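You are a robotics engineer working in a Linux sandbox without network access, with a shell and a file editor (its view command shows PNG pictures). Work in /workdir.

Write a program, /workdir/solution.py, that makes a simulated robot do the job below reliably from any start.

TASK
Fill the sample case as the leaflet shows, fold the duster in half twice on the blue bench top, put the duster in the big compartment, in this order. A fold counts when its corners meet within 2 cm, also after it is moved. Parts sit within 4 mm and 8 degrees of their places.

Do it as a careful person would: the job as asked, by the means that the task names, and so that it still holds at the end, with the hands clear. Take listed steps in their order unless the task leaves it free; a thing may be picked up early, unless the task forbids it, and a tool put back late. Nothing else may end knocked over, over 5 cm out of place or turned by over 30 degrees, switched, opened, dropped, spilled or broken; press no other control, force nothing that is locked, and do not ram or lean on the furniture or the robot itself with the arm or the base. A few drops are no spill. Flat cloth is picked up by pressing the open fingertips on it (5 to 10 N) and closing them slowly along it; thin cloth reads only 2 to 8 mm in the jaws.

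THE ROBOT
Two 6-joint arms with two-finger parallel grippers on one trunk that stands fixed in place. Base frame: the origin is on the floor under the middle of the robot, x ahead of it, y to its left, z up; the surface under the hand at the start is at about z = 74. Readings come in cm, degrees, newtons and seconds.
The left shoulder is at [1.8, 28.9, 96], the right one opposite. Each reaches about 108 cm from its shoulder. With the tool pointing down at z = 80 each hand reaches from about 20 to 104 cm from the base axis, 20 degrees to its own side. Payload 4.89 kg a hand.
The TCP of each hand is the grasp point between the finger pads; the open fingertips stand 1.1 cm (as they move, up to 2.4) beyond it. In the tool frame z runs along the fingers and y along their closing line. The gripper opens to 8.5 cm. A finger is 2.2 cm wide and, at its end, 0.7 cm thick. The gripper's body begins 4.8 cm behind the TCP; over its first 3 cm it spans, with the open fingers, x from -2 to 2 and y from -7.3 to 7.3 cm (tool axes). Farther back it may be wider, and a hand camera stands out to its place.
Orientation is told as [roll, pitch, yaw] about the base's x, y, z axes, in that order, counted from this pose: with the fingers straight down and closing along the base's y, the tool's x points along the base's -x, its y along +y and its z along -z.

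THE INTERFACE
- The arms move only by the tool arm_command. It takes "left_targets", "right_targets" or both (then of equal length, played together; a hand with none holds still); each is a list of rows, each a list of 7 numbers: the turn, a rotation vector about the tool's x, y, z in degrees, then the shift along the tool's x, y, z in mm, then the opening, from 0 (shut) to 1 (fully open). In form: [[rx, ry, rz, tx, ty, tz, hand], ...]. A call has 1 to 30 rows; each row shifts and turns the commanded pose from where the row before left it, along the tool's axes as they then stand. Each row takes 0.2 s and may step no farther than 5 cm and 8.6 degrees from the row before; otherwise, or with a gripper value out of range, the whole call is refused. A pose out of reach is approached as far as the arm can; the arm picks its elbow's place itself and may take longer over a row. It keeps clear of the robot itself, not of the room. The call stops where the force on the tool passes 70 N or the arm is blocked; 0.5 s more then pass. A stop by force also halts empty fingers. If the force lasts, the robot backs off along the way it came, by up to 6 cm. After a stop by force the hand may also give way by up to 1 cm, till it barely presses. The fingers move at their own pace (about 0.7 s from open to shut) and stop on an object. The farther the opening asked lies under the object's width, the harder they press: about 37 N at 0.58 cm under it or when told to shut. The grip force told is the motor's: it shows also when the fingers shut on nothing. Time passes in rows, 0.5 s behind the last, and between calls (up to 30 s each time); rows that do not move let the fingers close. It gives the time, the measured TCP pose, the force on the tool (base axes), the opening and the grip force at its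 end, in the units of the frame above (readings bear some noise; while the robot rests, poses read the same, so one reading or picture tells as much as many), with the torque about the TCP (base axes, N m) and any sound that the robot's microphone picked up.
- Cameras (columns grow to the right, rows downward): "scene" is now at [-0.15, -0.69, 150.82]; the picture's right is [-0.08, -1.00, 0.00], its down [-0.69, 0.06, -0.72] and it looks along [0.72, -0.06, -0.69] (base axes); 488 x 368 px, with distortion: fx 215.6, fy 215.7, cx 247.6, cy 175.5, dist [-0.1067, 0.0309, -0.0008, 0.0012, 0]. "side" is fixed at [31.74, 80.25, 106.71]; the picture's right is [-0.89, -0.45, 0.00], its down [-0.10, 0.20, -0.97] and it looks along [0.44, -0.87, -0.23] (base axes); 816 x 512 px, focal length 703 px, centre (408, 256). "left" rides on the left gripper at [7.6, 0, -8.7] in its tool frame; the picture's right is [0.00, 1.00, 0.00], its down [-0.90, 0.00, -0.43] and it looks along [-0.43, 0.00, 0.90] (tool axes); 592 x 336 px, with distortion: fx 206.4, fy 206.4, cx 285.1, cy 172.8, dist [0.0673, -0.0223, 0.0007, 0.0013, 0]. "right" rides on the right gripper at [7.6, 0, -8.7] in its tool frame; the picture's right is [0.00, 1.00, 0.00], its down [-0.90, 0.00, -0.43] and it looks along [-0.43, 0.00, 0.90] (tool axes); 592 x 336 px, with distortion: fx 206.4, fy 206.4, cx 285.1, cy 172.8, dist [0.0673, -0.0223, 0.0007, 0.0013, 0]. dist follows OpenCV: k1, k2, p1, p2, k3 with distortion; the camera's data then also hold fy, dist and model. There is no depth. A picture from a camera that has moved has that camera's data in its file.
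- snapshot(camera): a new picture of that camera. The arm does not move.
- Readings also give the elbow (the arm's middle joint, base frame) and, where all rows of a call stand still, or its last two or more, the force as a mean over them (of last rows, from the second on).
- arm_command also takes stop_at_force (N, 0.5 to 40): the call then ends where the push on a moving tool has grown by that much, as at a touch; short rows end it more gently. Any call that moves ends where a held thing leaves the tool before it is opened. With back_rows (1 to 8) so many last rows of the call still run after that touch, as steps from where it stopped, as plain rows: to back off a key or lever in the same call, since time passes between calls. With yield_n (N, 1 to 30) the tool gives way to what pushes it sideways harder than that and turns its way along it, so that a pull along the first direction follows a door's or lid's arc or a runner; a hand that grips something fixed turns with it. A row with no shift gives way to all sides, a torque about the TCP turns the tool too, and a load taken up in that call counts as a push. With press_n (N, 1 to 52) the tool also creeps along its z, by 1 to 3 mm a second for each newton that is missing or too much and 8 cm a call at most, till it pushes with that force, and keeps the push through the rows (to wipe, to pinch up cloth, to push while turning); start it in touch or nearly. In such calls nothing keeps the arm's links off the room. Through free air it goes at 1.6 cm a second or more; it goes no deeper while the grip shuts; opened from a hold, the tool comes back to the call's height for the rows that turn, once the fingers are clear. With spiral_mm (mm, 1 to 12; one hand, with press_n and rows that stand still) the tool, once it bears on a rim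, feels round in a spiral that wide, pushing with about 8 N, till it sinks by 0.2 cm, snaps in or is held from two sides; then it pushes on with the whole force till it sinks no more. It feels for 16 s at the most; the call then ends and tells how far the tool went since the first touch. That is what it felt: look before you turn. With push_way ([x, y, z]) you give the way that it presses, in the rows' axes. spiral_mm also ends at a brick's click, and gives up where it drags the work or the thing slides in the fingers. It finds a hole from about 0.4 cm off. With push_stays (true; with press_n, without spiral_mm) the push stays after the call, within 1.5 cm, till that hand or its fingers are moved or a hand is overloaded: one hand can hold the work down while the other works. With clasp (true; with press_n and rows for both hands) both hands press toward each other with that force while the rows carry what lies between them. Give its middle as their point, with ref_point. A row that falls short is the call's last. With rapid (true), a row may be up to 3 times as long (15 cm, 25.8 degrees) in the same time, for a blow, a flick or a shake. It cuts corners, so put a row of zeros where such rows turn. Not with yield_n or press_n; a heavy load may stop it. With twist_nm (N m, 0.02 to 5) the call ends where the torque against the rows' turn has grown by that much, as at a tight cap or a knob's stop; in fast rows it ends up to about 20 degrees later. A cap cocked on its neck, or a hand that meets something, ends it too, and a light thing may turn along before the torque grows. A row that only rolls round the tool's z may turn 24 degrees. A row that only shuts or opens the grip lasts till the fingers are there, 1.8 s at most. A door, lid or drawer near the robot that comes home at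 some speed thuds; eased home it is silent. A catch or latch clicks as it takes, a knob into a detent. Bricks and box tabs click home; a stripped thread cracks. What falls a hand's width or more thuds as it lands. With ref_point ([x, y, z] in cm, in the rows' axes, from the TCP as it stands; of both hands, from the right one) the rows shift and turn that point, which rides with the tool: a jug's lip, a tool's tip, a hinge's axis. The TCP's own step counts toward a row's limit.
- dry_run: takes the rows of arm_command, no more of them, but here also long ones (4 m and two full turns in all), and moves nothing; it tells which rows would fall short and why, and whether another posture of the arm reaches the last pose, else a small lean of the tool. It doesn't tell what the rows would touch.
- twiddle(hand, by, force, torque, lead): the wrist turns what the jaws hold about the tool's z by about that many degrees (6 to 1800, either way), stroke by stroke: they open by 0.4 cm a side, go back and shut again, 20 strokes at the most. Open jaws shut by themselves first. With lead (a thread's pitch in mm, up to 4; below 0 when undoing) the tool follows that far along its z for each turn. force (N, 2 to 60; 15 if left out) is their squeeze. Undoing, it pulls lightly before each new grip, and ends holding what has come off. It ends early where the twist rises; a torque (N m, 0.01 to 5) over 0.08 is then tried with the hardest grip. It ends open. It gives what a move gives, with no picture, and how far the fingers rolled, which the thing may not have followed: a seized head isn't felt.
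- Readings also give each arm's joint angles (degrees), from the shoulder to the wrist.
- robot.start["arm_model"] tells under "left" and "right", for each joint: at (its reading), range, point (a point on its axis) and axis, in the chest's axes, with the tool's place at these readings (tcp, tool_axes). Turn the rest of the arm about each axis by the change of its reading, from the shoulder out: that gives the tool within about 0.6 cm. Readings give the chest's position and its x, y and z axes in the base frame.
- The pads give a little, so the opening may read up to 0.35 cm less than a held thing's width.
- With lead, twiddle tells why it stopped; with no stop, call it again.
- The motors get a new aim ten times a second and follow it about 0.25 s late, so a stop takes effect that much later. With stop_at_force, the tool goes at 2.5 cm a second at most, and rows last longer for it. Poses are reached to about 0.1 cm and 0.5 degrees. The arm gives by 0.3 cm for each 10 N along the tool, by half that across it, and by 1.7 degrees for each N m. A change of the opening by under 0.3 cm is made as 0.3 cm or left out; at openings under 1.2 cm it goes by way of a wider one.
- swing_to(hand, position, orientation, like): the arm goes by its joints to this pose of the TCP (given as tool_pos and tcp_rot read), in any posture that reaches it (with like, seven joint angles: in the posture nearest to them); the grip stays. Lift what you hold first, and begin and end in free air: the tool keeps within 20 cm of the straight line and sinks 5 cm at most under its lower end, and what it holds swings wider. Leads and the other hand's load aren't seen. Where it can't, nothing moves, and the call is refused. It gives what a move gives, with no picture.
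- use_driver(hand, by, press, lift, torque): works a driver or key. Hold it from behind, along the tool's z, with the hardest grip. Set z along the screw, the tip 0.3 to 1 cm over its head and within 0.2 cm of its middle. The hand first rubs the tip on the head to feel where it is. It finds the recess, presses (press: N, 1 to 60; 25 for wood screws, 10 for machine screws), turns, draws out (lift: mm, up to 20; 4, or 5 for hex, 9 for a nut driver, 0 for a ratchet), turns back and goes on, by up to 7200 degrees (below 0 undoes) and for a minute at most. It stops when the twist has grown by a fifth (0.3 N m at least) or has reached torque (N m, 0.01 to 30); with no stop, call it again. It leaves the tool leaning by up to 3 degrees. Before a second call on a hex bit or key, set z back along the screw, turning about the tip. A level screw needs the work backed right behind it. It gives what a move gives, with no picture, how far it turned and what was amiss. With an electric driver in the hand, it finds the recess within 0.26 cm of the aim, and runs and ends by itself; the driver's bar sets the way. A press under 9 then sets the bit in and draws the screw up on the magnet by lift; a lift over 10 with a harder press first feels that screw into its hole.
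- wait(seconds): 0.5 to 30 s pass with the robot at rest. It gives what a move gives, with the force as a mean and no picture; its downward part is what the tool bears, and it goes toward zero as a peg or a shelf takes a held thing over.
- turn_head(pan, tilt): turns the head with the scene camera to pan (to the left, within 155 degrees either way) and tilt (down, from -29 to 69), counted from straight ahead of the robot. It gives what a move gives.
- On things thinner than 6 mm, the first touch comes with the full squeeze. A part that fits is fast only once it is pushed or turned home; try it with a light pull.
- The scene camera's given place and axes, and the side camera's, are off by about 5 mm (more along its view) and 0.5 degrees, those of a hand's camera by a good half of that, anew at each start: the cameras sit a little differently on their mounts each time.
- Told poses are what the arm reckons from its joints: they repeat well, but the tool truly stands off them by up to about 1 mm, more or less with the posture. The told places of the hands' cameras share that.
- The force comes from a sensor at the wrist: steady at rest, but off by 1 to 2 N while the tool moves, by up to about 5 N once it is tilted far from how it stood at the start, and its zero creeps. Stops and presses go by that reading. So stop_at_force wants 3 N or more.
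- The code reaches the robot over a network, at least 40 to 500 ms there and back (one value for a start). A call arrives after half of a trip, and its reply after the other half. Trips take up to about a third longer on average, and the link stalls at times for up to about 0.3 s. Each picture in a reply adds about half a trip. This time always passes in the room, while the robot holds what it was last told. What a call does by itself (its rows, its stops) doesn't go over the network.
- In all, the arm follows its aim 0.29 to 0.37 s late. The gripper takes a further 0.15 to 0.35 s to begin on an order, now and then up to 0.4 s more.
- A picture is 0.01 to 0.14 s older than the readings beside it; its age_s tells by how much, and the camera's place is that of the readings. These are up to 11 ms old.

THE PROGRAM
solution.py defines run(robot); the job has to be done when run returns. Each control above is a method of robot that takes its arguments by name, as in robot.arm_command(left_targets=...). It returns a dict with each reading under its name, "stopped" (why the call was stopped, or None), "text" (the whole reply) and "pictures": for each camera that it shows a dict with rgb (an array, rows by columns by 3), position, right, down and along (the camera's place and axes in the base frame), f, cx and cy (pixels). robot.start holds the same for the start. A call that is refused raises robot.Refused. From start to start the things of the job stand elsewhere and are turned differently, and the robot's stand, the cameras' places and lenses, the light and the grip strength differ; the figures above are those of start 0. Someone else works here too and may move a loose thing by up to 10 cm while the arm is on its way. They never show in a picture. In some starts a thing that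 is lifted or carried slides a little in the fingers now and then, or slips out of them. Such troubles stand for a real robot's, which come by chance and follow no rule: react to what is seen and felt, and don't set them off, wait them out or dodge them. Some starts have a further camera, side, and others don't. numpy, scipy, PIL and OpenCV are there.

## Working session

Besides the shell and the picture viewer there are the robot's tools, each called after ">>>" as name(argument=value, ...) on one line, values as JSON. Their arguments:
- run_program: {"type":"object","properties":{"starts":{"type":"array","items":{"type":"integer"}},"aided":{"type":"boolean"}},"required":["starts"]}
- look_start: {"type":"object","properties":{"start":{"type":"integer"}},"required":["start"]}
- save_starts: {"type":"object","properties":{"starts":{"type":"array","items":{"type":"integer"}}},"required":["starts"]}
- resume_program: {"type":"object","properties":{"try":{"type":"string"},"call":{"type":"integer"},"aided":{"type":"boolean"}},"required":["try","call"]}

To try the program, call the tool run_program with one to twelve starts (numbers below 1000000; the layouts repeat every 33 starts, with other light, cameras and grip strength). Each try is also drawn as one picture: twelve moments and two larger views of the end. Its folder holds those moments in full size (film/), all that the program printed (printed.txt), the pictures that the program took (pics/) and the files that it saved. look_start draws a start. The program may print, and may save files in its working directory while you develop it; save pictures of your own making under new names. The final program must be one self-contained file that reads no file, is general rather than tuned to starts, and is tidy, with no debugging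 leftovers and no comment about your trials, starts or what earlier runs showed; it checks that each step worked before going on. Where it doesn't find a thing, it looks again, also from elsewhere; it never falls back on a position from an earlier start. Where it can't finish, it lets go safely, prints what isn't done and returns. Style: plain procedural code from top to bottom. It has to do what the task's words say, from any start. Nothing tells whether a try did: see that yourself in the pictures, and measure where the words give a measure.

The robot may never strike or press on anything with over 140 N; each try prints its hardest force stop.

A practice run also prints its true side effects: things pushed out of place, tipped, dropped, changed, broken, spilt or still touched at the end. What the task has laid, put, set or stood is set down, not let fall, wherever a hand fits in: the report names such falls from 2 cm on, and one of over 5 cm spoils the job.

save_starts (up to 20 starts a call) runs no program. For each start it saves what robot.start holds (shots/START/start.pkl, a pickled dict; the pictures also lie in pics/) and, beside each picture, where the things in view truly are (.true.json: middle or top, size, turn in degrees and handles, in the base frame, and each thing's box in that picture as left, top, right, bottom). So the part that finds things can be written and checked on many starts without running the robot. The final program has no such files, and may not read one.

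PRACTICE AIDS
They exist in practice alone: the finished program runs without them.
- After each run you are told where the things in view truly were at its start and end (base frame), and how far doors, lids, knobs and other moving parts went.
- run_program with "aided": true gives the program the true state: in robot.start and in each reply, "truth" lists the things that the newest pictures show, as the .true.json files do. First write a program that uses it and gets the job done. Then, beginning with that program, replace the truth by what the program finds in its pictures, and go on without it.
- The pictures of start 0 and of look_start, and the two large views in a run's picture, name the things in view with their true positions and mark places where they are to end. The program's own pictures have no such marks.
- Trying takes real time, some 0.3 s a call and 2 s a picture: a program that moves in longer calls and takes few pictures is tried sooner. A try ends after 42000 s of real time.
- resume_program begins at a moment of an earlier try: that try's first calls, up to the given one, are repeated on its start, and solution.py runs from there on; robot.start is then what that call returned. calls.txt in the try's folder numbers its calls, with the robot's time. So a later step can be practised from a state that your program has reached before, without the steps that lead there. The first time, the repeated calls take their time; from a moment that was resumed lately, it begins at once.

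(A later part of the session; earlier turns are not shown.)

```bash
cd /workdir; cat dev/clsee.py; cat dev/cloth.py; cat dev/m2.py; cat dev/dbg.py
```

```text
# ---------------------------------------------------------------- seeing the duster
# A corner is a dict: its tip, the directions of its two edges, how far each runs straight, and its angle.

def bench_front(picture):
    """The x of the bench top's front edge."""
    bright = likeness(picture, 'bench') * (picture['light'] > 110)
    bare = plan_view(picture, bright, (45, picture['position'][1] - 35), (30, 70), 0.25, BENCH) > 0.5
    return 45 + 0.25 * np.argmax(bare.mean(1) > 0.35)


def cloth_outline(picture, z=BENCH + 0.2):
    """The duster's outline as it would lie on the level z, as points STRIDE apart with the cloth on their left, or None."""
    cell, origin = 0.12, np.array([45.0, picture['position'][1] - 50])
    colours = picture['colours']
    yellow = plan_view(picture, colours[..., :2].min(-1) - colours[..., 2], origin, (70, 100), cell, z)
    contours = cv2.findContours(np.uint8(cv2.GaussianBlur(yellow, (0, 0), 1) > 30), cv2.RETR_EXTERNAL, cv2.CHAIN_APPROX_NONE)[0]
    outlines = [origin + cell * contour[:, 0, ::-1] for contour in contours if cv2.contourArea(contour) * cell ** 2 > 50]
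    outlines = [points for points in outlines if state['front'] - 3 < points[:, 0].mean() < 108]
    if not outlines:
        return None
    points = max(outlines, key=lambda points: cv2.contourArea(np.float32(points)))
    points = points[::int(np.sign(cv2.contourArea(np.float32(points), True)))]
    points = np.mean([np.roll(points, k, 0) for k in (-1, 0, 1)], 0)
    run = np.cumsum(np.linalg.norm(points - np.roll(points, 1, 0), axis=1))
    return np.stack([np.interp(np.arange(run[0], run[-1], STRIDE), run, points[:, k]) for k in (0, 1)], 1)


def straight_run(points):
    """The line that these points begin with: a point on it, its direction, and how long they keep to it."""
    count = 8
    while count < len(points) and abs((points[3:count] - points[3]) @ across(unit(points[count] - points[3]))).max() < 0.45:
        count += 1
    first = points[3:min(count, 28)]
    return first.mean(0), unit(first[len(first) // 2:].mean(0) - first[:len(first) // 2].mean(0)), count * STRIDE


def cloth_corners(outline):
    ahead, behind = (np.roll(outline, k, 0) - outline for k in (-10, 10))
    angles = np.degrees(np.arctan2(ahead[:, 0] * behind[:, 1] - ahead[:, 1] * behind[:, 0], (ahead * behind).sum(1))) % 360
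    corners = []
    for k in np.flatnonzero((angles < 135) & (angles <= np.min([np.roll(angles, k) for k in range(-6, 7)], 0))):
        around = np.roll(outline, -k, 0)
        (a, u, m), (b, v, n) = straight_run(around[:200]), straight_run(around[:-200:-1])
        tip = a + u * ((b - a) @ across(v)) / (u @ across(v) + 1e-9)
        tip = outline[k] + unit(tip - outline[k]) * min(np.linalg.norm(tip - outline[k]), 0.5)
        corners.append({'index': k, 'tip': tip, 'edges': (u, v), 'runs': (m, n), 'angle': (bearing(v) - bearing(u)) % 360,
                        'inward': bearing(u + v)})
    return corners


def squareness(corner):
    """How much a corner of the outline looks like one of the duster's own corners lying flat, up to 1."""
    return min(min(corner['runs']) / 6, 1) - max(abs(corner['angle'] - 90) - 8, 0) / 45


def clean_edges(outline):
    """The pairs of corners between which one of the duster's edges lies free."""
    corners = [corner for corner in cloth_corners(outline) if squareness(corner) > 0.4]
    pairs = []
    for a, b in zip(corners, corners[1:] + corners[:1]):
        between = np.roll(outline, -a['index'], 0)[:(b['index'] - a['index']) % len(outline) + 1] - a['tip']
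        chord = b['tip'] - a['tip']
        if abs(np.linalg.norm(chord) - DUSTER) < 2.5 and abs(between @ across(unit(chord))).max() < 2.5:
            pairs.append((a, b))
    return pairs


def boxed(outline):
    """The outline's bounding rectangle: its frame, with x along its length, its sides, and the share that is cloth."""
    middle, sides, angle = cv2.minAreaRect(np.float32(outline))
    frame = np.array([*middle, angle + 90 * (sides[1] > sides[0])])
    return frame, np.sort(sides)[::-1], cv2.contourArea(np.float32(outline)) / np.prod(sides)


# ---------------------------------------------------------------- holding the duster
# The duster is worked beside the case, by an inner hand next to the case and an outer one.
# A grip is the place and the yaw of a hand's fingertips in a frame that rides with the held cloth.

def zone(back, out, turn=0.0):
    """The frame that lies back from the bench's front edge and out from the case's side."""
    side = SIDE[state['outer']]
    return np.array([state['front'] + back, side * (state['margin'] + out), side * turn])


def choose_zone():
    corners = placed(state['case'], rectangle(CASE))
    extent = {hand: (corners[:, 1] * SIDE[hand]).max() for hand in HANDS}
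    outer = 'left' if extent['left'] < extent['right'] + 4 else 'right'
    state.update(outer=outer, inner=OTHER[outer], margin=extent[outer])
    park(OTHER[outer])
    travel(outer, viewing(outer, np.array([62, SIDE[outer] * (extent[outer] + 15), BENCH]), 0, 36))
    state['front'] = bench_front(look(outer))


def look_down(hand, xy, distance=46):
    """The duster's outline as the hand's camera sees it from over this place, or None."""
    views = [viewing(hand, raised(xy[:2], BENCH), 0, distance, -SIDE[hand] * aside * distance) for aside in (0, 0.2, 0.4, 0.6)]
    q = min((q for q in views if q is not None), key=lambda q: max(q[4], 5), default=None)
    if q is None:
        return None
    travel(hand, q, opening=BITE)
    outline = cloth_outline(look(hand))
    rep('look', hand)
    return outline


def fingertips(hand):
    q = where(hand)
    return q[:3] + finger_length(gap(hand)) * axes(q)[:, 2]


def reaching(hand, xy, height, yaw):
    """The pose with the shut fingertips over xy that leans outward just as far as the arm's reach asks."""
    outward = heading(bearing(xy - shoulder(hand)[:2]) - yaw)
    for lean in np.arange(0, min(35 + 2 * height, 60), 2.5):
        q = tips_at(xy, BENCH + height, yaw, 0.0, *(lean * outward))
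        if posture(hand, q)[0] < 80.2:
            break
    return q


def pinch_pose(hand, edge, inward, bite=BITE, near=0.0, level=BENCH):
    """The pose with one open finger just off the cloth's edge and the other on the cloth, or None."""
    options = [(turn, pitch) for turn in (0, 15, -15, 30, -30) for pitch in range(-35, 36, 5)]
    for turn, pitch in sorted(options, key=lambda option: abs(option[0]) + abs(option[1]) / 2):
        yaw = near + wrap(inward + turn - 90 - near, 180)
        q = tips_at(edge + heading(inward + turn) * bite / 2, level, yaw, bite, pitch)
        if workable(hand, q) and workable(hand, shifted(q, *(heading(inward + turn) * bite / 2))):
            return q
    return None


def gather(hands, first, last, **options):
    """Takes the jaws slowly from one opening to the other, while the finger that stands on the cloth stays."""
    openings = [first, *np.linspace(first, last, 9), last]
    shifts = [0, 0, 0] + [(first - last) / 16] * 8
    rows = {hand + '_targets': [[0, 0, 0, 0, float(10 * state['cloth side'][hand] * shift), 0, float(opening / JAWS)]
                                for opening, shift in zip(openings, shifts)] for hand in hands}
    state['opening'].update({hand: last for hand in hands})
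    call('arm_command', **rows, **options)


def pinch(hand, edge, inward, bite=BITE, near=0.0):
    """Presses the open fingers down at the cloth's edge and shuts them along it. Returns whether they hold it."""
    q = pinch_pose(hand, edge, inward, bite, near)
    if q is None:
        return False
    state['cloth side'][hand] = np.sign(heading(q[3] + 90) @ heading(inward))
    travel(hand, shifted(q, dz=5), opening=bite)
    go(hand, shifted(q, dz=0.6))
    gather([hand], bite, 0.0, press_n=7, push_way=[float(-v) for v in axes(q)[2]])
    log('   pinch', edge, inward, q)
    rep('pinched', hand)
    return gap(hand) > 0.08


def release(hands, bite=BITE):
    gather(hands, 0.0, bite)
    move({hand: [shifted(where(hand), dz=2), drawn_back(shifted(where(hand), dz=2), 4.5)] for hand in hands})
    rep('released', *hands)


def grip_in(frame, hand):
    return np.array([*within(frame, fingertips(hand)[:2]), where(hand)[3] - frame[2]])


def facing(hand, inward):
    """The yaw with which the held cloth leaves the fingers along this bearing, as it did where it lay."""
    return inward - 90 * state['cloth side'][hand]


def bring(grips, *steps, step=3.0):
    """Takes the held cloth through these frames, each with its height over the bench. Returns whether it is still held."""
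    stopped = move({hand: [reaching(hand, placed(frame, grip[:2]), height, frame[2] + grip[2]) for frame, height in steps]
                    for hand, grip in grips.items()}, step=step)
    rep('brought', *grips)
    return not stopped and all(gap(hand) > 0.08 for hand in grips)


def lift(hands, height=4.0):
    move({hand: [shifted(where(hand), dz=height)] for hand in hands}, step=3.0)
    return all(gap(hand) > 0.08 for hand in hands)


def farthest(grips, out, most):
    """How far back from the bench's front edge the hands can lay the held cloth down."""
    return next(back for back in range(most, -1, -1) if back == 0 or all(
        posture(hand, reaching(hand, placed(zone(back, out), grip[:2]), 1.0, grip[2]))[0] < 80.2 for hand, grip in grips.items()))


def put_down():
    """Lowers whatever the hands hold to the bench beside the case, and lets go of it."""
    hands = [hand for hand in HANDS if state['opening'][hand] == 0]
    for hand in hands:
        if gap(hand) < 0.08:
            jaws([hand], BITE)
            park(hand)
    hands = [hand for hand in hands if state['opening'][hand] == 0]
    if hands:
        frame = np.array([*np.mean([fingertips(hand)[:2] for hand in hands], 0), 0.0])
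        height = fingertips(hands[0])[2] - BENCH
        if height > 5:
            grips = {hand: grip_in(frame, hand) for hand in hands}
            goal = zone(farthest(grips, 19 if len(hands) > 1 else 13, 24), 19 if len(hands) > 1 else 13)
            bring(grips, ((frame + goal) / 2, height), (goal, 2.0))
        release(hands)


# ---------------------------------------------------------------- spreading the duster

def tail_of(outline, direction):
    """The corner that sticks out farthest along this bearing."""
    corners = cloth_corners(outline)
    return max(corners, key=lambda corner: corner['tip'] @ heading(direction) + 3 * squareness(corner), default=None)


def draw_out(outline):
    """Hangs the duster from any corner and lays it down with its lowest corner free, toward the robot."""
    corners = sorted(cloth_corners(outline), key=lambda corner: corner['tip'][0] / 40 - squareness(corner))
    for corner in corners:
        hand = hand_for(corner['tip'][1] + 8 * SIDE[state['outer']])
        beside = within(state['case'], corner['tip'])
        if (abs(beside) > CASE + 2.5).any() and pinch_pose(hand, corner['tip'], corner['inward']) is not None:
            park(OTHER[hand])
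            if not (pinch(hand, corner['tip'], corner['inward']) and lift([hand])):
                return False
            grips = {hand: np.array([0.0, 0.0, 90 * np.sign(where(hand)[3])])}
            out = 18 if hand == state['outer'] else 11
            back = farthest(grips, out, 34)
            above = np.array([state['front'] + 8, fingertips(hand)[1], 0.0])
            return (bring(grips, (above, 43), (zone(2, out), 43), step=4.5)
                    and bring(grips, (zone(back, out), 44 - back), (zone(back, out), 2.5)))
    return False


def spread(outline, tail):
    """Gets hold of two neighbouring corners, starting from a free one, and lays the duster out by them."""
    inner, outer, side = state['inner'], state['outer'], SIDE[state['outer']]
    way = 1 if tail['runs'][0] > tail['runs'][1] else -1
    before, edge, after = (outline[(tail['index'] + way * int(8.5 / STRIDE) + k) % len(outline)] for k in (-6, 0, 6))
    if not (pinch(outer, edge, bearing(across(after - before))) and lift([outer])):
        return False
    grips = {outer: np.zeros(3)}
    log('   natural', wrap(facing(outer, -90 * side)))
    if not (bring(grips, (zone(7, 14), 30), (zone(7, 4), 39), step=4.5) and bring(grips, (zone(8, 40), 2.5))):
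        return False

    outline = look_down(inner, zone(7, 10), 32)
    tail = None if outline is None else tail_of(outline, -90 * side)
    if tail is None or not (pinch(inner, tail['tip'], tail['inward']) and lift(HANDS)):
        return False
    half = np.linalg.norm(fingertips(outer)[:2] - fingertips(inner)[:2]) / 2
    grips = {inner: np.array([0, -side * half, 0]), outer: np.array([0, side * half, 0])}
    back = farthest(grips, 5 + half, 28)
    if not (bring(grips, (zone(back - 25, 5 + half), 29), step=4.5) and bring(grips, (zone(back, 5 + half), 3.5))):
        return False

    release([outer])
    outline = look_down(outer, zone(12, 22), 36)
    tail = None if outline is None else tail_of(outline, 180)
    if tail is None or not (pinch(outer, tail['tip'], tail['inward'], near=70 * side) and lift(HANDS)):
        return False
    grips = {inner: np.array([0, -side * 12, wrap(facing(inner, 135 * side))]),
             outer: np.array([0, side * 12, wrap(facing(outer, -135 * side))])}
    back = farthest(grips, 19, 32)
    return (bring(grips, (zone(2, 19), 30), step=4.5)
            and bring(grips, (zone(back, 19), 33 - back), (zone(back, 19), 1.0)))


# ---------------------------------------------------------------- folding the duster

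def nearest_corner(outline, xy, radius):
    corners = [] if outline is None else [c for c in cloth_corners(outline) if np.linalg.norm(c['tip'] - xy) < radius]
    return max(corners, key=lambda corner: squareness(corner) - np.linalg.norm(corner['tip'] - xy) / 5, default=None)


def edge_frame(left, right):
    """The frame in the middle of the edge between two tips, its x pointing away from the robot."""
    return np.array([*((left + right) / 2), bearing(left - right) - 90])


def near_edge(outline):
    """The corners, by hand, of a free edge that faces the robot, or None."""
    for left, right in clean_edges(outline):
        corners = {'left': left, 'right': right}
        if abs(wrap(edge_frame(left['tip'], right['tip'])[2])) < 60 and all(
                pinch_pose(hand, corner['tip'], corner['inward']) is not None for hand, corner in corners.items()):
            return corners
    return None


def page_turn(spine, reach, places):
    """Steps for a held edge that turns about a fold line, for these distances from that line."""
    return [(np.array([*placed(spine, (x, 0)), spine[2]]), 0.8 + (reach - abs(x) + np.sqrt(reach ** 2 - x ** 2)) / 2) for x in places]


def first_fold(corners):
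    """Hangs the duster by its near edge, lays half of it down and brings that edge over onto the other."""
    tips = {}
    for hand in (state['outer'], state['inner']):
        corner = nearest_corner(look_down(hand, corners[hand]['tip'], 26), corners[hand]['tip'], 2.0)
        if corner is None or not pinch(hand, corner['tip'], corner['inward']):
            return False
        tips[hand] = corner['tip']
    grips = {hand: grip_in(edge_frame(tips['left'], tips['right']), hand) for hand in HANDS}
    inset = np.mean([grip[0] for grip in grips.values()])
    grips = {hand: grip - (inset, 0, 0) for hand, grip in grips.items()}
    reach = DUSTER / 2 - inset
    log('   grips', inset, *grips.values())
    for _ in range(2):
        if not (lift(HANDS) and bring(grips, (zone(2, 19), 30), step=4.5)
                and bring(grips, (zone(21, 19), reach - 1), *page_turn(zone(20, 19), reach, (-3, -6.5)), step=2.5)):
            return False
        below = {hand: nearest_corner(cloth_outline(look(hand)), placed(zone(5, 19), (0, SIDE[hand] * DUSTER / 2)), 6) for hand in HANDS}
        rep('below')
        log('   below', *[c and (np.round(c['tip'], 1), round(c['angle']), round(squareness(c), 2)) for c in below.values()])
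        if all(corner is not None and abs(corner['angle'] - 90) < 22 for corner in below.values()) and abs(
                np.linalg.norm(below['left']['tip'] - below['right']['tip']) - DUSTER) < 2.0:
            edge = edge_frame(below['left']['tip'], below['right']['tip'])
            spine = np.array([*placed(edge, (DUSTER / 2, 0)), edge[2]])
            steps = page_turn(spine, reach, (2.5 - reach, 0.5 - reach, -reach))
            return bring(grips, *steps[:2], (steps[2][0], 0.6), step=1.5)
    return False


def second_fold(outline, variant):
    """Takes the half duster by the middle of its outer end and turns that end over onto the inner one."""
    hand, side = state['outer'], SIDE[state['outer']]
    middle, sides, _ = boxed(outline)
    middle[2] = 90 * side + wrap(middle[2] - 90 * side, 180)
    bite, sweep, roll = variant
    if not pinch(hand, placed(middle, (sides[0] / 2, 0)), middle[2] + 180, bite):
        return False
    reach = sides[0] / 2 - bite
    grips = {hand: np.array([0, 0, where(hand)[3] - middle[2]])}
    if not bring(grips, *page_turn(middle, reach, (reach - 1, reach - 4, 3, -2, -5.5)), step=2.0):
        return False
    expected = placed(middle, (-sides[0] / 2, side * sides[1] / 2))
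    corner = nearest_corner(cloth_outline(look(hand)), expected, 4)
    rep('below')
    log('   below', expected, corner and corner['tip'])
    if corner is not None:
        middle[:2] += corner['tip'] - expected
    steps = page_turn(middle, reach, (2.5 - reach, 0.5 - reach, -reach))
    if not bring(grips, *steps[:2], (steps[2][0], 1.0), step=1.5):
        return False
    state['cloth side'][hand] *= -1
    gather([hand], 0.0, bite)
    rep('opened', hand)
    if sweep:
        go(hand, shifted(where(hand), *(heading(middle[2]) * -bite), 0.3), step=1.0)
    go(hand, shifted(where(hand), dz=6))
    return True


def stow(outline, variant):
    """Takes the folded duster to the big compartment and lays it in."""
    side = SIDE[state['outer']]
    middle, sides, _ = boxed(outline)
    turns = 90 * np.arange(4)
    sides = sides[::1 if abs(wrap(middle[2], 180)) < 45 else -1]
    middle[2] = wrap(middle[2], 90)
    point, inward, bite = {'corner': ((-0.5, -0.5 * side), 45 * side, 4.2), 'inner': ((0, -0.5 * side), 90 * side, 4.2),
                           'near': ((-0.5, 0), 0, 4.2), 'outer': ((0, 0.5 * side), -90 * side, 4.2),
                           'centre': ((0, -0.2 * side), 90 * side, 6.0)}[variant]
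    edge = placed(middle, sides * point)
    goal = placed(state['case'], PLACE['duster'])
    hand = min(HANDS, key=lambda hand: max(np.linalg.norm(xy - shoulder(hand)[:2]) for xy in (edge, goal)))
    park(OTHER[hand])
    if not pinch(hand, edge, middle[2] + inward, bite):
        return False
    grip = grip_in(middle, hand)
    turn = min(wrap(state['case'][2], 90) + turns - 180, key=lambda turn: abs(wrap(turn - middle[2])))
    goal = np.array([*goal, turn])
    length = 0 if variant == 'centre' else (21.2 if variant == 'corner' else 15) - bite
    start = np.array([*(goal[:2] + heading(turn + inward) * (length + 1.5)), turn])
    height = max(length, 9) + 3.5
    if not (bring({hand: grip}, (middle, 4), (middle, height), (start, height)) and bring({hand: grip}, (start, height - 2), (goal, 1.7), step=2.0)):
        return False
    release([hand], bite)
    return True

def run(robot):
    init(robot)
    LIMIT[:] = 500, 4800
    state['cloth side'] = {hand: 1 for hand in HANDS}
    s = int(os.getcwd().split('start')[-1])
    k = [2, 4, 6, 7, 8, 9, 10, 16, 17, 18, 20, 25].index(s)
    try:
        find_case()
        for hand in HANDS:
            calibrate(hand)
        outline = cloth_outline0 = None
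        choose_zone()
        log('zone', state['outer'], state['margin'], state['front'], [t['top'] for t in truth('blue bench top')])
        state['front'] = 56 if state['front'] < 59 else 61
        outer = state['outer']
        fresh = True
        for attempt in range(9):
            put_down()
            park(state['inner'])
            outline = look_down(outer, zone(22 if fresh else 18, 17))
            corners = near_edge(outline)
            tail = tail_of(outline, 180)
            log('== attempt', attempt, 'area', cv2.contourArea(np.float32(outline)), tail and (tail['tip'], round(tail['angle']), tail['runs']), bool(corners))
            if corners:
                ok = first_fold(corners); log('== first_fold', ok)
                if ok: break
            elif not fresh and tail and 55 < tail['angle'] < 110 and max(tail['runs']) > 9:
                log('== spread', spread(outline, tail))
            else:
                log('== draw_out', draw_out(outline))
            fresh = False
        else:
            return
        release(HANDS)
        park(state['inner'])
        outline = look_down(outer, zone(12, 19), 34)
        log('== box', *boxed(outline))
        log('== second_fold', second_fold(outline, [(3.6, 0, 0), (3.6, 1, 0), (4.6, 1, 0)][k % 3]), k % 3)
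        put_down()
        outline = look_down(outer, zone(12, 12), 28)
        log('== box', *boxed(outline))
        variant = ['corner', 'inner', 'centre', 'near'][k % 4]
        log('== stow', stow(outline, variant), variant)
        hand = hand_for(state['case'][1] + 8)
        park(OTHER[hand])
        look_down(hand, placed(state['case'], PLACE['duster']), 30)
    except OutOfTime:
        log('out of time')

import pickle, time, os
T0 = time.time()
def log(*a):
    with open('log.txt', 'a') as f:
        print(*[np.round(x, 2).tolist() if isinstance(x, (np.ndarray, float)) else x for x in a], file=f)
def truth(name):
    return [t for t in state['now'].get('truth') or [] if t['name'] == name]
def duster():
    t = truth('duster'); return t[0] if t else None
def tcorners():
    return np.array(duster()['own_corners'])
def rep(tag, *hands):
    st = state['now']; d = duster()
    log(tag, '#%d' % state.get('n', 0), 't', st['time_s'], 'real', int(time.time() - T0), *[x for h in hands for x in (h[0], np.round(where(h), 1), 'F', st[h + '_wrist_force'], 'gap', gap(h))], (st['stopped'] or '')[:20], d and (d['own_corners'], d['lies_open'], d.get('top_z')))
_call = call
LIMIT = [900, 4000]
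class OutOfTime(Exception): pass
def call(name, **kw):
    if state['now']['time_s'] > LIMIT[0] or time.time() - T0 > LIMIT[1]: raise OutOfTime()
    r = _call(name, **kw)
    state['n'] = state.get('n', 0) + 1
    if name == 'snapshot':
        pickle.dump({'pic': r['pictures'][kw['camera']], 'now': {k: v for k, v in state['now'].items() if k not in ('pictures', 'text', 'arm_model')}, 'error': dict(state['error']), 'case': state['case']}, open('s%03d_%s.pkl' % (state['n'], kw['camera']), 'wb'))
    if r.get('stopped') and 'as much as was asked' not in r['stopped']: log('   stopped:', r['stopped'][:100].replace('the force on the tool changed by as much as was asked','touch').split(';')[0])
    return r
DEBUG = 0
def init(robot):
    state.update(robot=robot, now=dict(robot.start), case=None, parts={}, seated=set(), hindered=set(),
                 error={h: np.zeros(6) for h in HANDS}, gain={h: np.ones(3, np.float32) for h in HANDS})
    state['opening'] = {h: (robot.start[h + '_finger_gap'] if robot.start[h + '_grip_force'] < 5 else 0) for h in HANDS}
```

```bash
cd /workdir; cat dev/see.py; cat dev/m1.py
```

```text
def placed(frame, points):
    """Points given in a frame (x, y, yaw), in the base frame."""
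    points = np.asarray(points, float)
    return frame[:2] + points[..., :1] * heading(frame[2]) + points[..., 1:2] * heading(frame[2] + 90)


def within(frame, points):
    """Points of the base frame, in a frame (x, y, yaw)."""
    return (np.asarray(points, float) - frame[:2]) @ np.stack([heading(frame[2]), heading(frame[2] + 90)], 1)


def raised(points, z):
    points = np.asarray(points, float)
    return np.concatenate([points, np.full_like(points[..., :1], z)], -1)


def rectangle(half):
    return np.array([[1, 1], [-1, 1], [-1, -1], [1, -1]]) * half


def sample(image, pixels):
    pixels = np.asarray(pixels, np.float32)
    return cv2.remap(image, pixels[..., 0], pixels[..., 1], cv2.INTER_LINEAR, borderValue=0)


def corrected(picture, error):
    """The picture with its camera shifted along and turned about the camera's own axes."""
    frame = np.stack([picture[k] for k in ('right', 'down', 'along')], 1)
    turned = frame @ Rotation.from_rotvec(error[3:], degrees=True).as_matrix()
    return {**picture, 'position': picture['position'] + frame @ error[:3],
            'right': turned[:, 0], 'down': turned[:, 1], 'along': turned[:, 2]}


def balanced(picture, gain):
    """The picture with its colours balanced on the bench top; where that is out of view, by the given gain."""
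    colours = plan_view(picture, picture['rgb'], (62, picture['position'][1] - 30), (40, 60), 0.5, BENCH)
    colours = colours.reshape(-1, 3).astype(np.float32)
    blue = colours[(colours[:, 2] > 1.3 * colours[:, 0]) & (colours[:, 2] > 1.15 * colours[:, 1]) & (colours[:, 2] > 80)]
    if len(blue) > 600:
        gain = np.float32(COLOUR['bench'] / np.median(blue, 0))
    colours = picture['rgb'] * gain
    shares = colours / np.maximum(colours.sum(-1, keepdims=True), 1)
    off = {}
    for name, colour in COLOUR.items():
        tones = np.float32([colour, np.minimum(colour, 255 * gain)])
        off[name] = np.minimum(*(np.hypot(shares[..., 0] - tone[0], shares[..., 1] - tone[1])
                                 for tone in tones / tones.sum(1, keepdims=True)))
    return {**picture, 'gain': gain, 'colours': colours, 'light': colours.mean(-1), 'off': off}


def past_fingers(picture, opening):
    """Marks the pixels of a hand camera's picture that the fingers leave free."""
    rows, columns = np.indices(picture['rgb'].shape[:2])
    below = rows - picture['cy'] - 18
    shown = (below < 0) | (abs(columns - picture['cx']) > 28 + 9 * opening + 1.7 * below)
    shown[:5], shown[-5:], shown[:, :5], shown[:, -5:] = 0, 0, 0, 0
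    return np.uint8(shown)


def look(hand):
    picture = corrected(call('snapshot', camera=hand)['pictures'][hand], state['error'][hand])
    picture = balanced(picture, state['gain'][hand])
    state['gain'][hand] = picture['gain']
    return {**picture, 'shown': past_fingers(picture, gap(hand))}


def likeness(picture, name):
    """How much each pixel has the colour of this thing, from 0 to 1."""
    off = dict(picture['off'])
    own = off.pop(name if name in off else 'white')
    dim, bright = {'white': (140, 205), 'remote': (140, 205), 'battery pack': (65, 115), 'foam': (65, 115),
                   'shaded white': (60, 220), 'shaded label': (30, 90)}.get(name, (30, 50))
    return (np.clip(0.5 + (np.min(list(off.values()), 0) - own) / 0.04, 0, 1)
            * np.clip((picture['light'] - dim) / (bright - dim), 0, 1))


def find_edges(picture, like, ends, reach):
    """Looks across short lines (their ends in pixels, the thing on their right) for the thing's edge.

    Returns the pixels of the edge, and for which of the lines it was found.
    """
    middle, along = ends.mean(1), ends[:, 1] - ends[:, 0]
    outward = along[:, ::-1] * [1, -1] / np.maximum(np.linalg.norm(along, axis=1, keepdims=True), 1e-9)
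    steps = np.arange(-reach - 2.5, reach + 2.6, 0.5)
    lines = middle[:, None] + steps[:, None] * outward[:, None]
    colours, inside = sample(picture['colours'], lines), sample(like, lines)
    slope = np.linalg.norm(colours[:, 7:-3] - colours[:, 3:-7], axis=-1)
    drop = inside[:, 1:-9] - inside[:, 9:-1]
    peak = (slope * np.clip(drop, 0, 0.4))[:, 1:-1].argmax(1) + 1
    k = np.arange(len(ends))
    before, top, after = (slope[k, peak + d] for d in (-1, 0, 1))
    offset = steps[peak + 5] + 0.25 * np.clip((after - before) / np.maximum(2 * top - before - after, 1e-6), -2, 2)
    in_view = ((lines > 1) & (lines < np.array(like.shape[::-1]) - 2)).all((1, 2))
    return middle + offset[:, None] * outward, in_view & (drop[k, peak] > 0.2) & (top > 15)


def edge_misses(ends, pixels):
    along = ends[:, 1] - ends[:, 0]
    rel = pixels - ends.mean(1)
    return (rel[:, 0] * along[:, 1] - rel[:, 1] * along[:, 0]) / np.maximum(np.linalg.norm(along, axis=1), 1e-9)


def robust_fit(misses, x, scale):
    """Least squares that heeds wide misses little. The last misses, one for each unknown, are kept in full."""
    for _ in range(6):
        now = misses(x)
        slopes = np.stack([(misses(x + step) - now) / 1e-3 for step in np.eye(len(x)) * 1e-3], 1)
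        weights = 1 / np.sqrt(1 + (now / scale) ** 2)
        weights[-len(x):] = 1
        x = x - np.linalg.lstsq(slopes * weights[:, None], now * weights, rcond=None)[0]
    return x


def cut_up(a, b, count):
    points = np.linspace(a, b, count + 1)
    return np.stack([points[:-1], points[1:]], 1)


# ---------------------------------------------------------------- the case

def pocket(name):
    half = COMPARTMENT if name == 'duster' else (np.array(SIZE[name][:2]) + PLAY) / 2
    return PLACE[name] + rectangle(half)


def foam_edges(empty):
    """The foam's edges round the big compartment and the empty pockets, as short lines in the case's frame."""
    lines = []
    for name in ('duster', *empty):
        corners = pocket(name)
        for k in (3, 0) if name == 'duster' else range(4):
            a, b = corners[k], corners[(k + 1) % 4]
            lines.append(cut_up(a + 0.25 * unit(b - a), b - 0.25 * unit(b - a), max(4, int(np.linalg.norm(b - a) * 1.2))))
    return np.concatenate(lines)


def fit_case(pictures, case, empty, doubt=0.15):
    """Fits the case, and within the given doubt the camera's error, to the foam's edges.

    Returns the case, the error and the share of the edges in view that lie where they should.
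    """
    lines = foam_edges(empty)
    likes = [likeness(picture, 'foam') for picture in pictures]

    def drawn(x):
        return [project(corrected(picture, x[3:]), raised(placed(case + x[:3], lines), FOAM)) for picture in pictures]

    def misses(x):
        return np.concatenate([edge_misses(ends[good], pixels[good]) for ends, (pixels, good) in zip(drawn(x), found)]
                              + [x[:3] / (0.4, 0.4, 0.8), x[3:] / doubt])

    x = np.zeros(9)
    for reach in (7, 3, 2):
        shown = [sample(picture['shown'], ends).all(1) for picture, ends in zip(pictures, drawn(x))]
        found = [find_edges(*given, reach) for given in zip(pictures, likes, drawn(x))]
        found = [(pixels, good & visible) for (pixels, good), visible in zip(found, shown)]
        x = robust_fit(misses, x, reach / 4)
    return case + x[:3], x[3:], (abs(misses(x)[:-9]) < 0.8).sum() / max(sum(map(np.sum, shown)), 25)


def spot_case(picture):
    """The case's rough place, from the pattern of its foam, and how well that pattern fits."""
    cell, origin, half = 0.4, np.array([45.0, picture['position'][1] - 55]), 54
    grey = plan_view(picture, likeness(picture, 'foam') - np.float32(picture['colours'].max(-1) < 90), origin, (80, 110), cell, FOAM)
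    best = (-1.0, None)
    for yaw in range(0, 360, 3):
        pattern = np.zeros((2 * half + 1,) * 2, np.float32)
        for corners, value in [(rectangle(CASE), -1), (rectangle(CASE - 0.7), 1)] + [(pocket(name), -1) for name in PLACE]:
            polygon = placed(np.array([0, 0, yaw]), corners)[:, ::-1] / cell + half
            cv2.fillConvexPoly(pattern, np.int32(polygon * 16), value, shift=4)
        _, score, _, at = cv2.minMaxLoc(cv2.filter2D(grey, -1, pattern / abs(pattern).sum(), borderType=cv2.BORDER_CONSTANT))
        if score > best[0]:
            best = score, np.array([*(origin + cell * np.array(at[::-1])), yaw])
    return best[::-1]


# ---------------------------------------------------------------- the parts
# A part's pose is the middle of its underside, the bearing of its length, and the rise of its front end in degrees.

def part_axes(part):
    return Rotation.from_euler('yz', [-part[4], part[3]], degrees=True).as_matrix()


def in_hand(part):
    return part[2] > HOVER - 0.8


def shape(name, part):
    """The corners of what stands out of a part, in its own axes.

    That is a stick's body, the battery's label, and the remote's top face (in the hand, its body).
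    """
    width, length, height = SIZE[name]
    if name == 'battery pack':
        return raised(rectangle(LABEL), height)
    if name == 'remote':
        return np.concatenate([raised(rectangle((length / 2, width / 2)), z) for z in ((height, 0) if in_hand(part) else (height,))])
    hidden = FOAM - FLOOR if abs(part[2] - FLOOR) < 0.2 and np.linalg.norm(within(state['case'], part[:2]) - PLACE[name]) < 1 else 0
    section = [(0, height - DOME) + heading(angle) * (width / 2, DOME) for angle in range(0, 181, 30)]
    section += [(-width / 2, hidden), (width / 2, hidden)]
    return np.array([(end * length / 2, *corner) for end in (1, -1) for corner in section])


def nudged(part, x):
    return part + [*(part_axes(part) @ x[:3]), *x[3:]]


def outline(picture, name, part):
    """The part's outline in a picture, as short lines in the part's own axes."""
    corners = shape(name, part)
    pixels = project(picture, part[:3] + corners @ part_axes(part).T)
    hull = cv2.convexHull(np.float32(pixels), returnPoints=False).ravel()
    return np.concatenate([cut_up(corners[a], corners[b], int(np.clip(np.linalg.norm(pixels[a] - pixels[b]) / 3, 1, 8)))
                           for a, b in zip(hull, np.roll(hull, -1))])


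def fit_part(picture, name, part, doubt, first=5):
    """Fits a part's pose to its outline; doubt is along, across and up, then in bearing and rise.

    Returns the pose and the share of the outline that lies where it should.
    """
    shade = {'white': 'shaded white'}
    if in_hand(part):
        shade.update({'battery pack': 'shaded label', 'remote': 'shaded white'})
    like = likeness(picture, shade.get(name, name))

    def drawn(x):
        moved = nudged(part, x[:5])
        return project(picture, moved[:3] + lines @ part_axes(moved).T)

    def misses(x):
        return np.concatenate([edge_misses(drawn(x)[good], pixels[good]) - x[5], x / (*doubt, 0.3)])

    fits = []
    for along in (0.0, -0.6, 0.6):
        x = np.array([along, 0, 0, 0, 0, 0])
        for reach in (first, 3, 2):
            lines = outline(picture, name, nudged(part, x[:5]))
            pixels, good = find_edges(picture, like, drawn(x), reach)
            x = robust_fit(misses, x, reach / 3)
        fits.append((nudged(part, x[:5]), (abs(misses(x)[:-6]) < 1.0).sum() / len(lines)))
    return max(fits, key=lambda fit: fit[1] - abs(fit[0][4] - part[4]) / 100)


def distance_from(picture, name, part):
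    """For each pixel, how many pixels it lies outside the part's outline."""
    outside = np.ones(picture['light'].shape, np.uint8)
    pixels = project(picture, part[:3] + shape(name, part) @ part_axes(part).T)
    cv2.fillConvexPoly(outside, cv2.convexHull(np.int32(pixels * 16)), 0, shift=4)
    return cv2.distanceTransform(outside, cv2.DIST_L2, 3)


def filled(picture, name, part):
    """The share of the part's outline that has the part's colour."""
    return cv2.mean(np.uint8(likeness(picture, name) > 0.5), np.uint8(distance_from(picture, name, part) == 0))[0]


def level_at(xy, name):
    """The height of what a part at this place lies on."""
    uv = within(state['case'], xy)
    if (abs(uv) > CASE).any():
        return BENCH
    sunk = (abs(uv - PLACE['duster']) < COMPARTMENT).all() or np.linalg.norm(uv - PLACE[name]) < 0.5
    return FLOOR if sunk else FOAM


def spot_part(picture, name):
    """The part's pose if this picture shows it on the bench or on the case, else None."""
    mask = cv2.morphologyEx(np.uint8(likeness(picture, name) > 0.5), cv2.MORPH_CLOSE, np.ones((3, 3)))
    bench = likeness(picture, 'bench')
    width, length = 2 * LABEL[::-1] if name == 'battery pack' else SIZE[name][:2]
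    height = SIZE[name][2] * (1.0 if name == 'battery pack' else 0.6)
    best = (0.0, None)
    for contour in cv2.findContours(mask, cv2.RETR_LIST, cv2.CHAIN_APPROX_NONE)[0]:
        if not 16 < len(contour) < 500:
            continue
        level = level_at(unproject(picture, contour, BENCH + height).mean(0), name)
        middle, sides, angle = cv2.minAreaRect(np.float32(unproject(picture, contour, level + height)))
        if not (0.45 * width < min(sides) < width + 1.6 and 0.7 * length < max(sides) < length + 2.0):
            continue
        frame = np.array([*middle, angle + 90 * (sides[1] > sides[0])])
        ring = placed(frame, [heading(a) * (np.array(SIZE[name][1::-1]) / 2 + 2.0) for a in range(0, 360, 15)])
        on_bench = sample(bench, project(picture, raised(ring, BENCH))[None])[0] > 0.5
        on_case = (abs(within(state['case'], ring)) < CASE + 0.5).all(1)
        lettering = (abs(within(state['case'], middle) - PLACE['duster']) < (5.0, 1.0)).all() and name not in STICKS[:-1]
        if (on_bench | on_case).mean() < 0.5 or lettering or not 50 < middle[0] < 120:
            continue
        part, share = fit_part(picture, name, np.array([*middle, level, frame[2], 0.0]), (1, 1, 0.05, 10, 0.5))
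        if DEBUG: print(name, part, share, filled(picture, name, part))
        if share > max(best[0], 0.4) and filled(picture, name, part) > 0.4:
            best = share, part
    return best[1]


def seat(name):
    """The part's pose in its pocket."""
    return np.array([*placed(state['case'], PLACE[name]), FLOOR, state['case'][2] + 90, 0.0])


def overflow(picture, name):
    """The cm2 of the part's colour that show outside of where the part would be seen if it sat in its pocket."""
    pixel = (seat(name)[:3] - picture['position']) @ picture['along'] / picture['f']
    away = distance_from(picture, name, seat(name)) * pixel
    rim = (away > 0.12 + pixel) & (away < 1.0)
    for other in STICKS:
        if other != name:
            rim &= distance_from(picture, other, seat(other)) > 3
    return (likeness(picture, name)[rim] > 0.6).sum() * pixel ** 2


def lies_flat(picture, name):
    """Whether a picture from the side shows the part fully down in its pocket."""
    goal = seat(name)
    if name in STICKS:
        log('   check', filled(picture, name, goal), overflow(picture, name))
        return filled(picture, name, goal) > 0.45 and overflow(picture, name) < 0.12
    part, share = fit_part(picture, name, goal, (1, 1, 0.01, 5, 0.1))
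    log('   check', share, within(goal[[0, 1, 3]], part[:2]), part[3] - goal[3])
    return share > 0.7 and (abs(within(goal[[0, 1, 3]], part[:2])) < (0.45, 0.3)).all() and abs(part[3] - goal[3]) < 3

def run(robot):
    init(robot)
    find_case()
    for hand in HANDS:
        calibrate(hand)
    log('left over', fill_case(), state['now']['time_s'], int(time.time() - T0))
```

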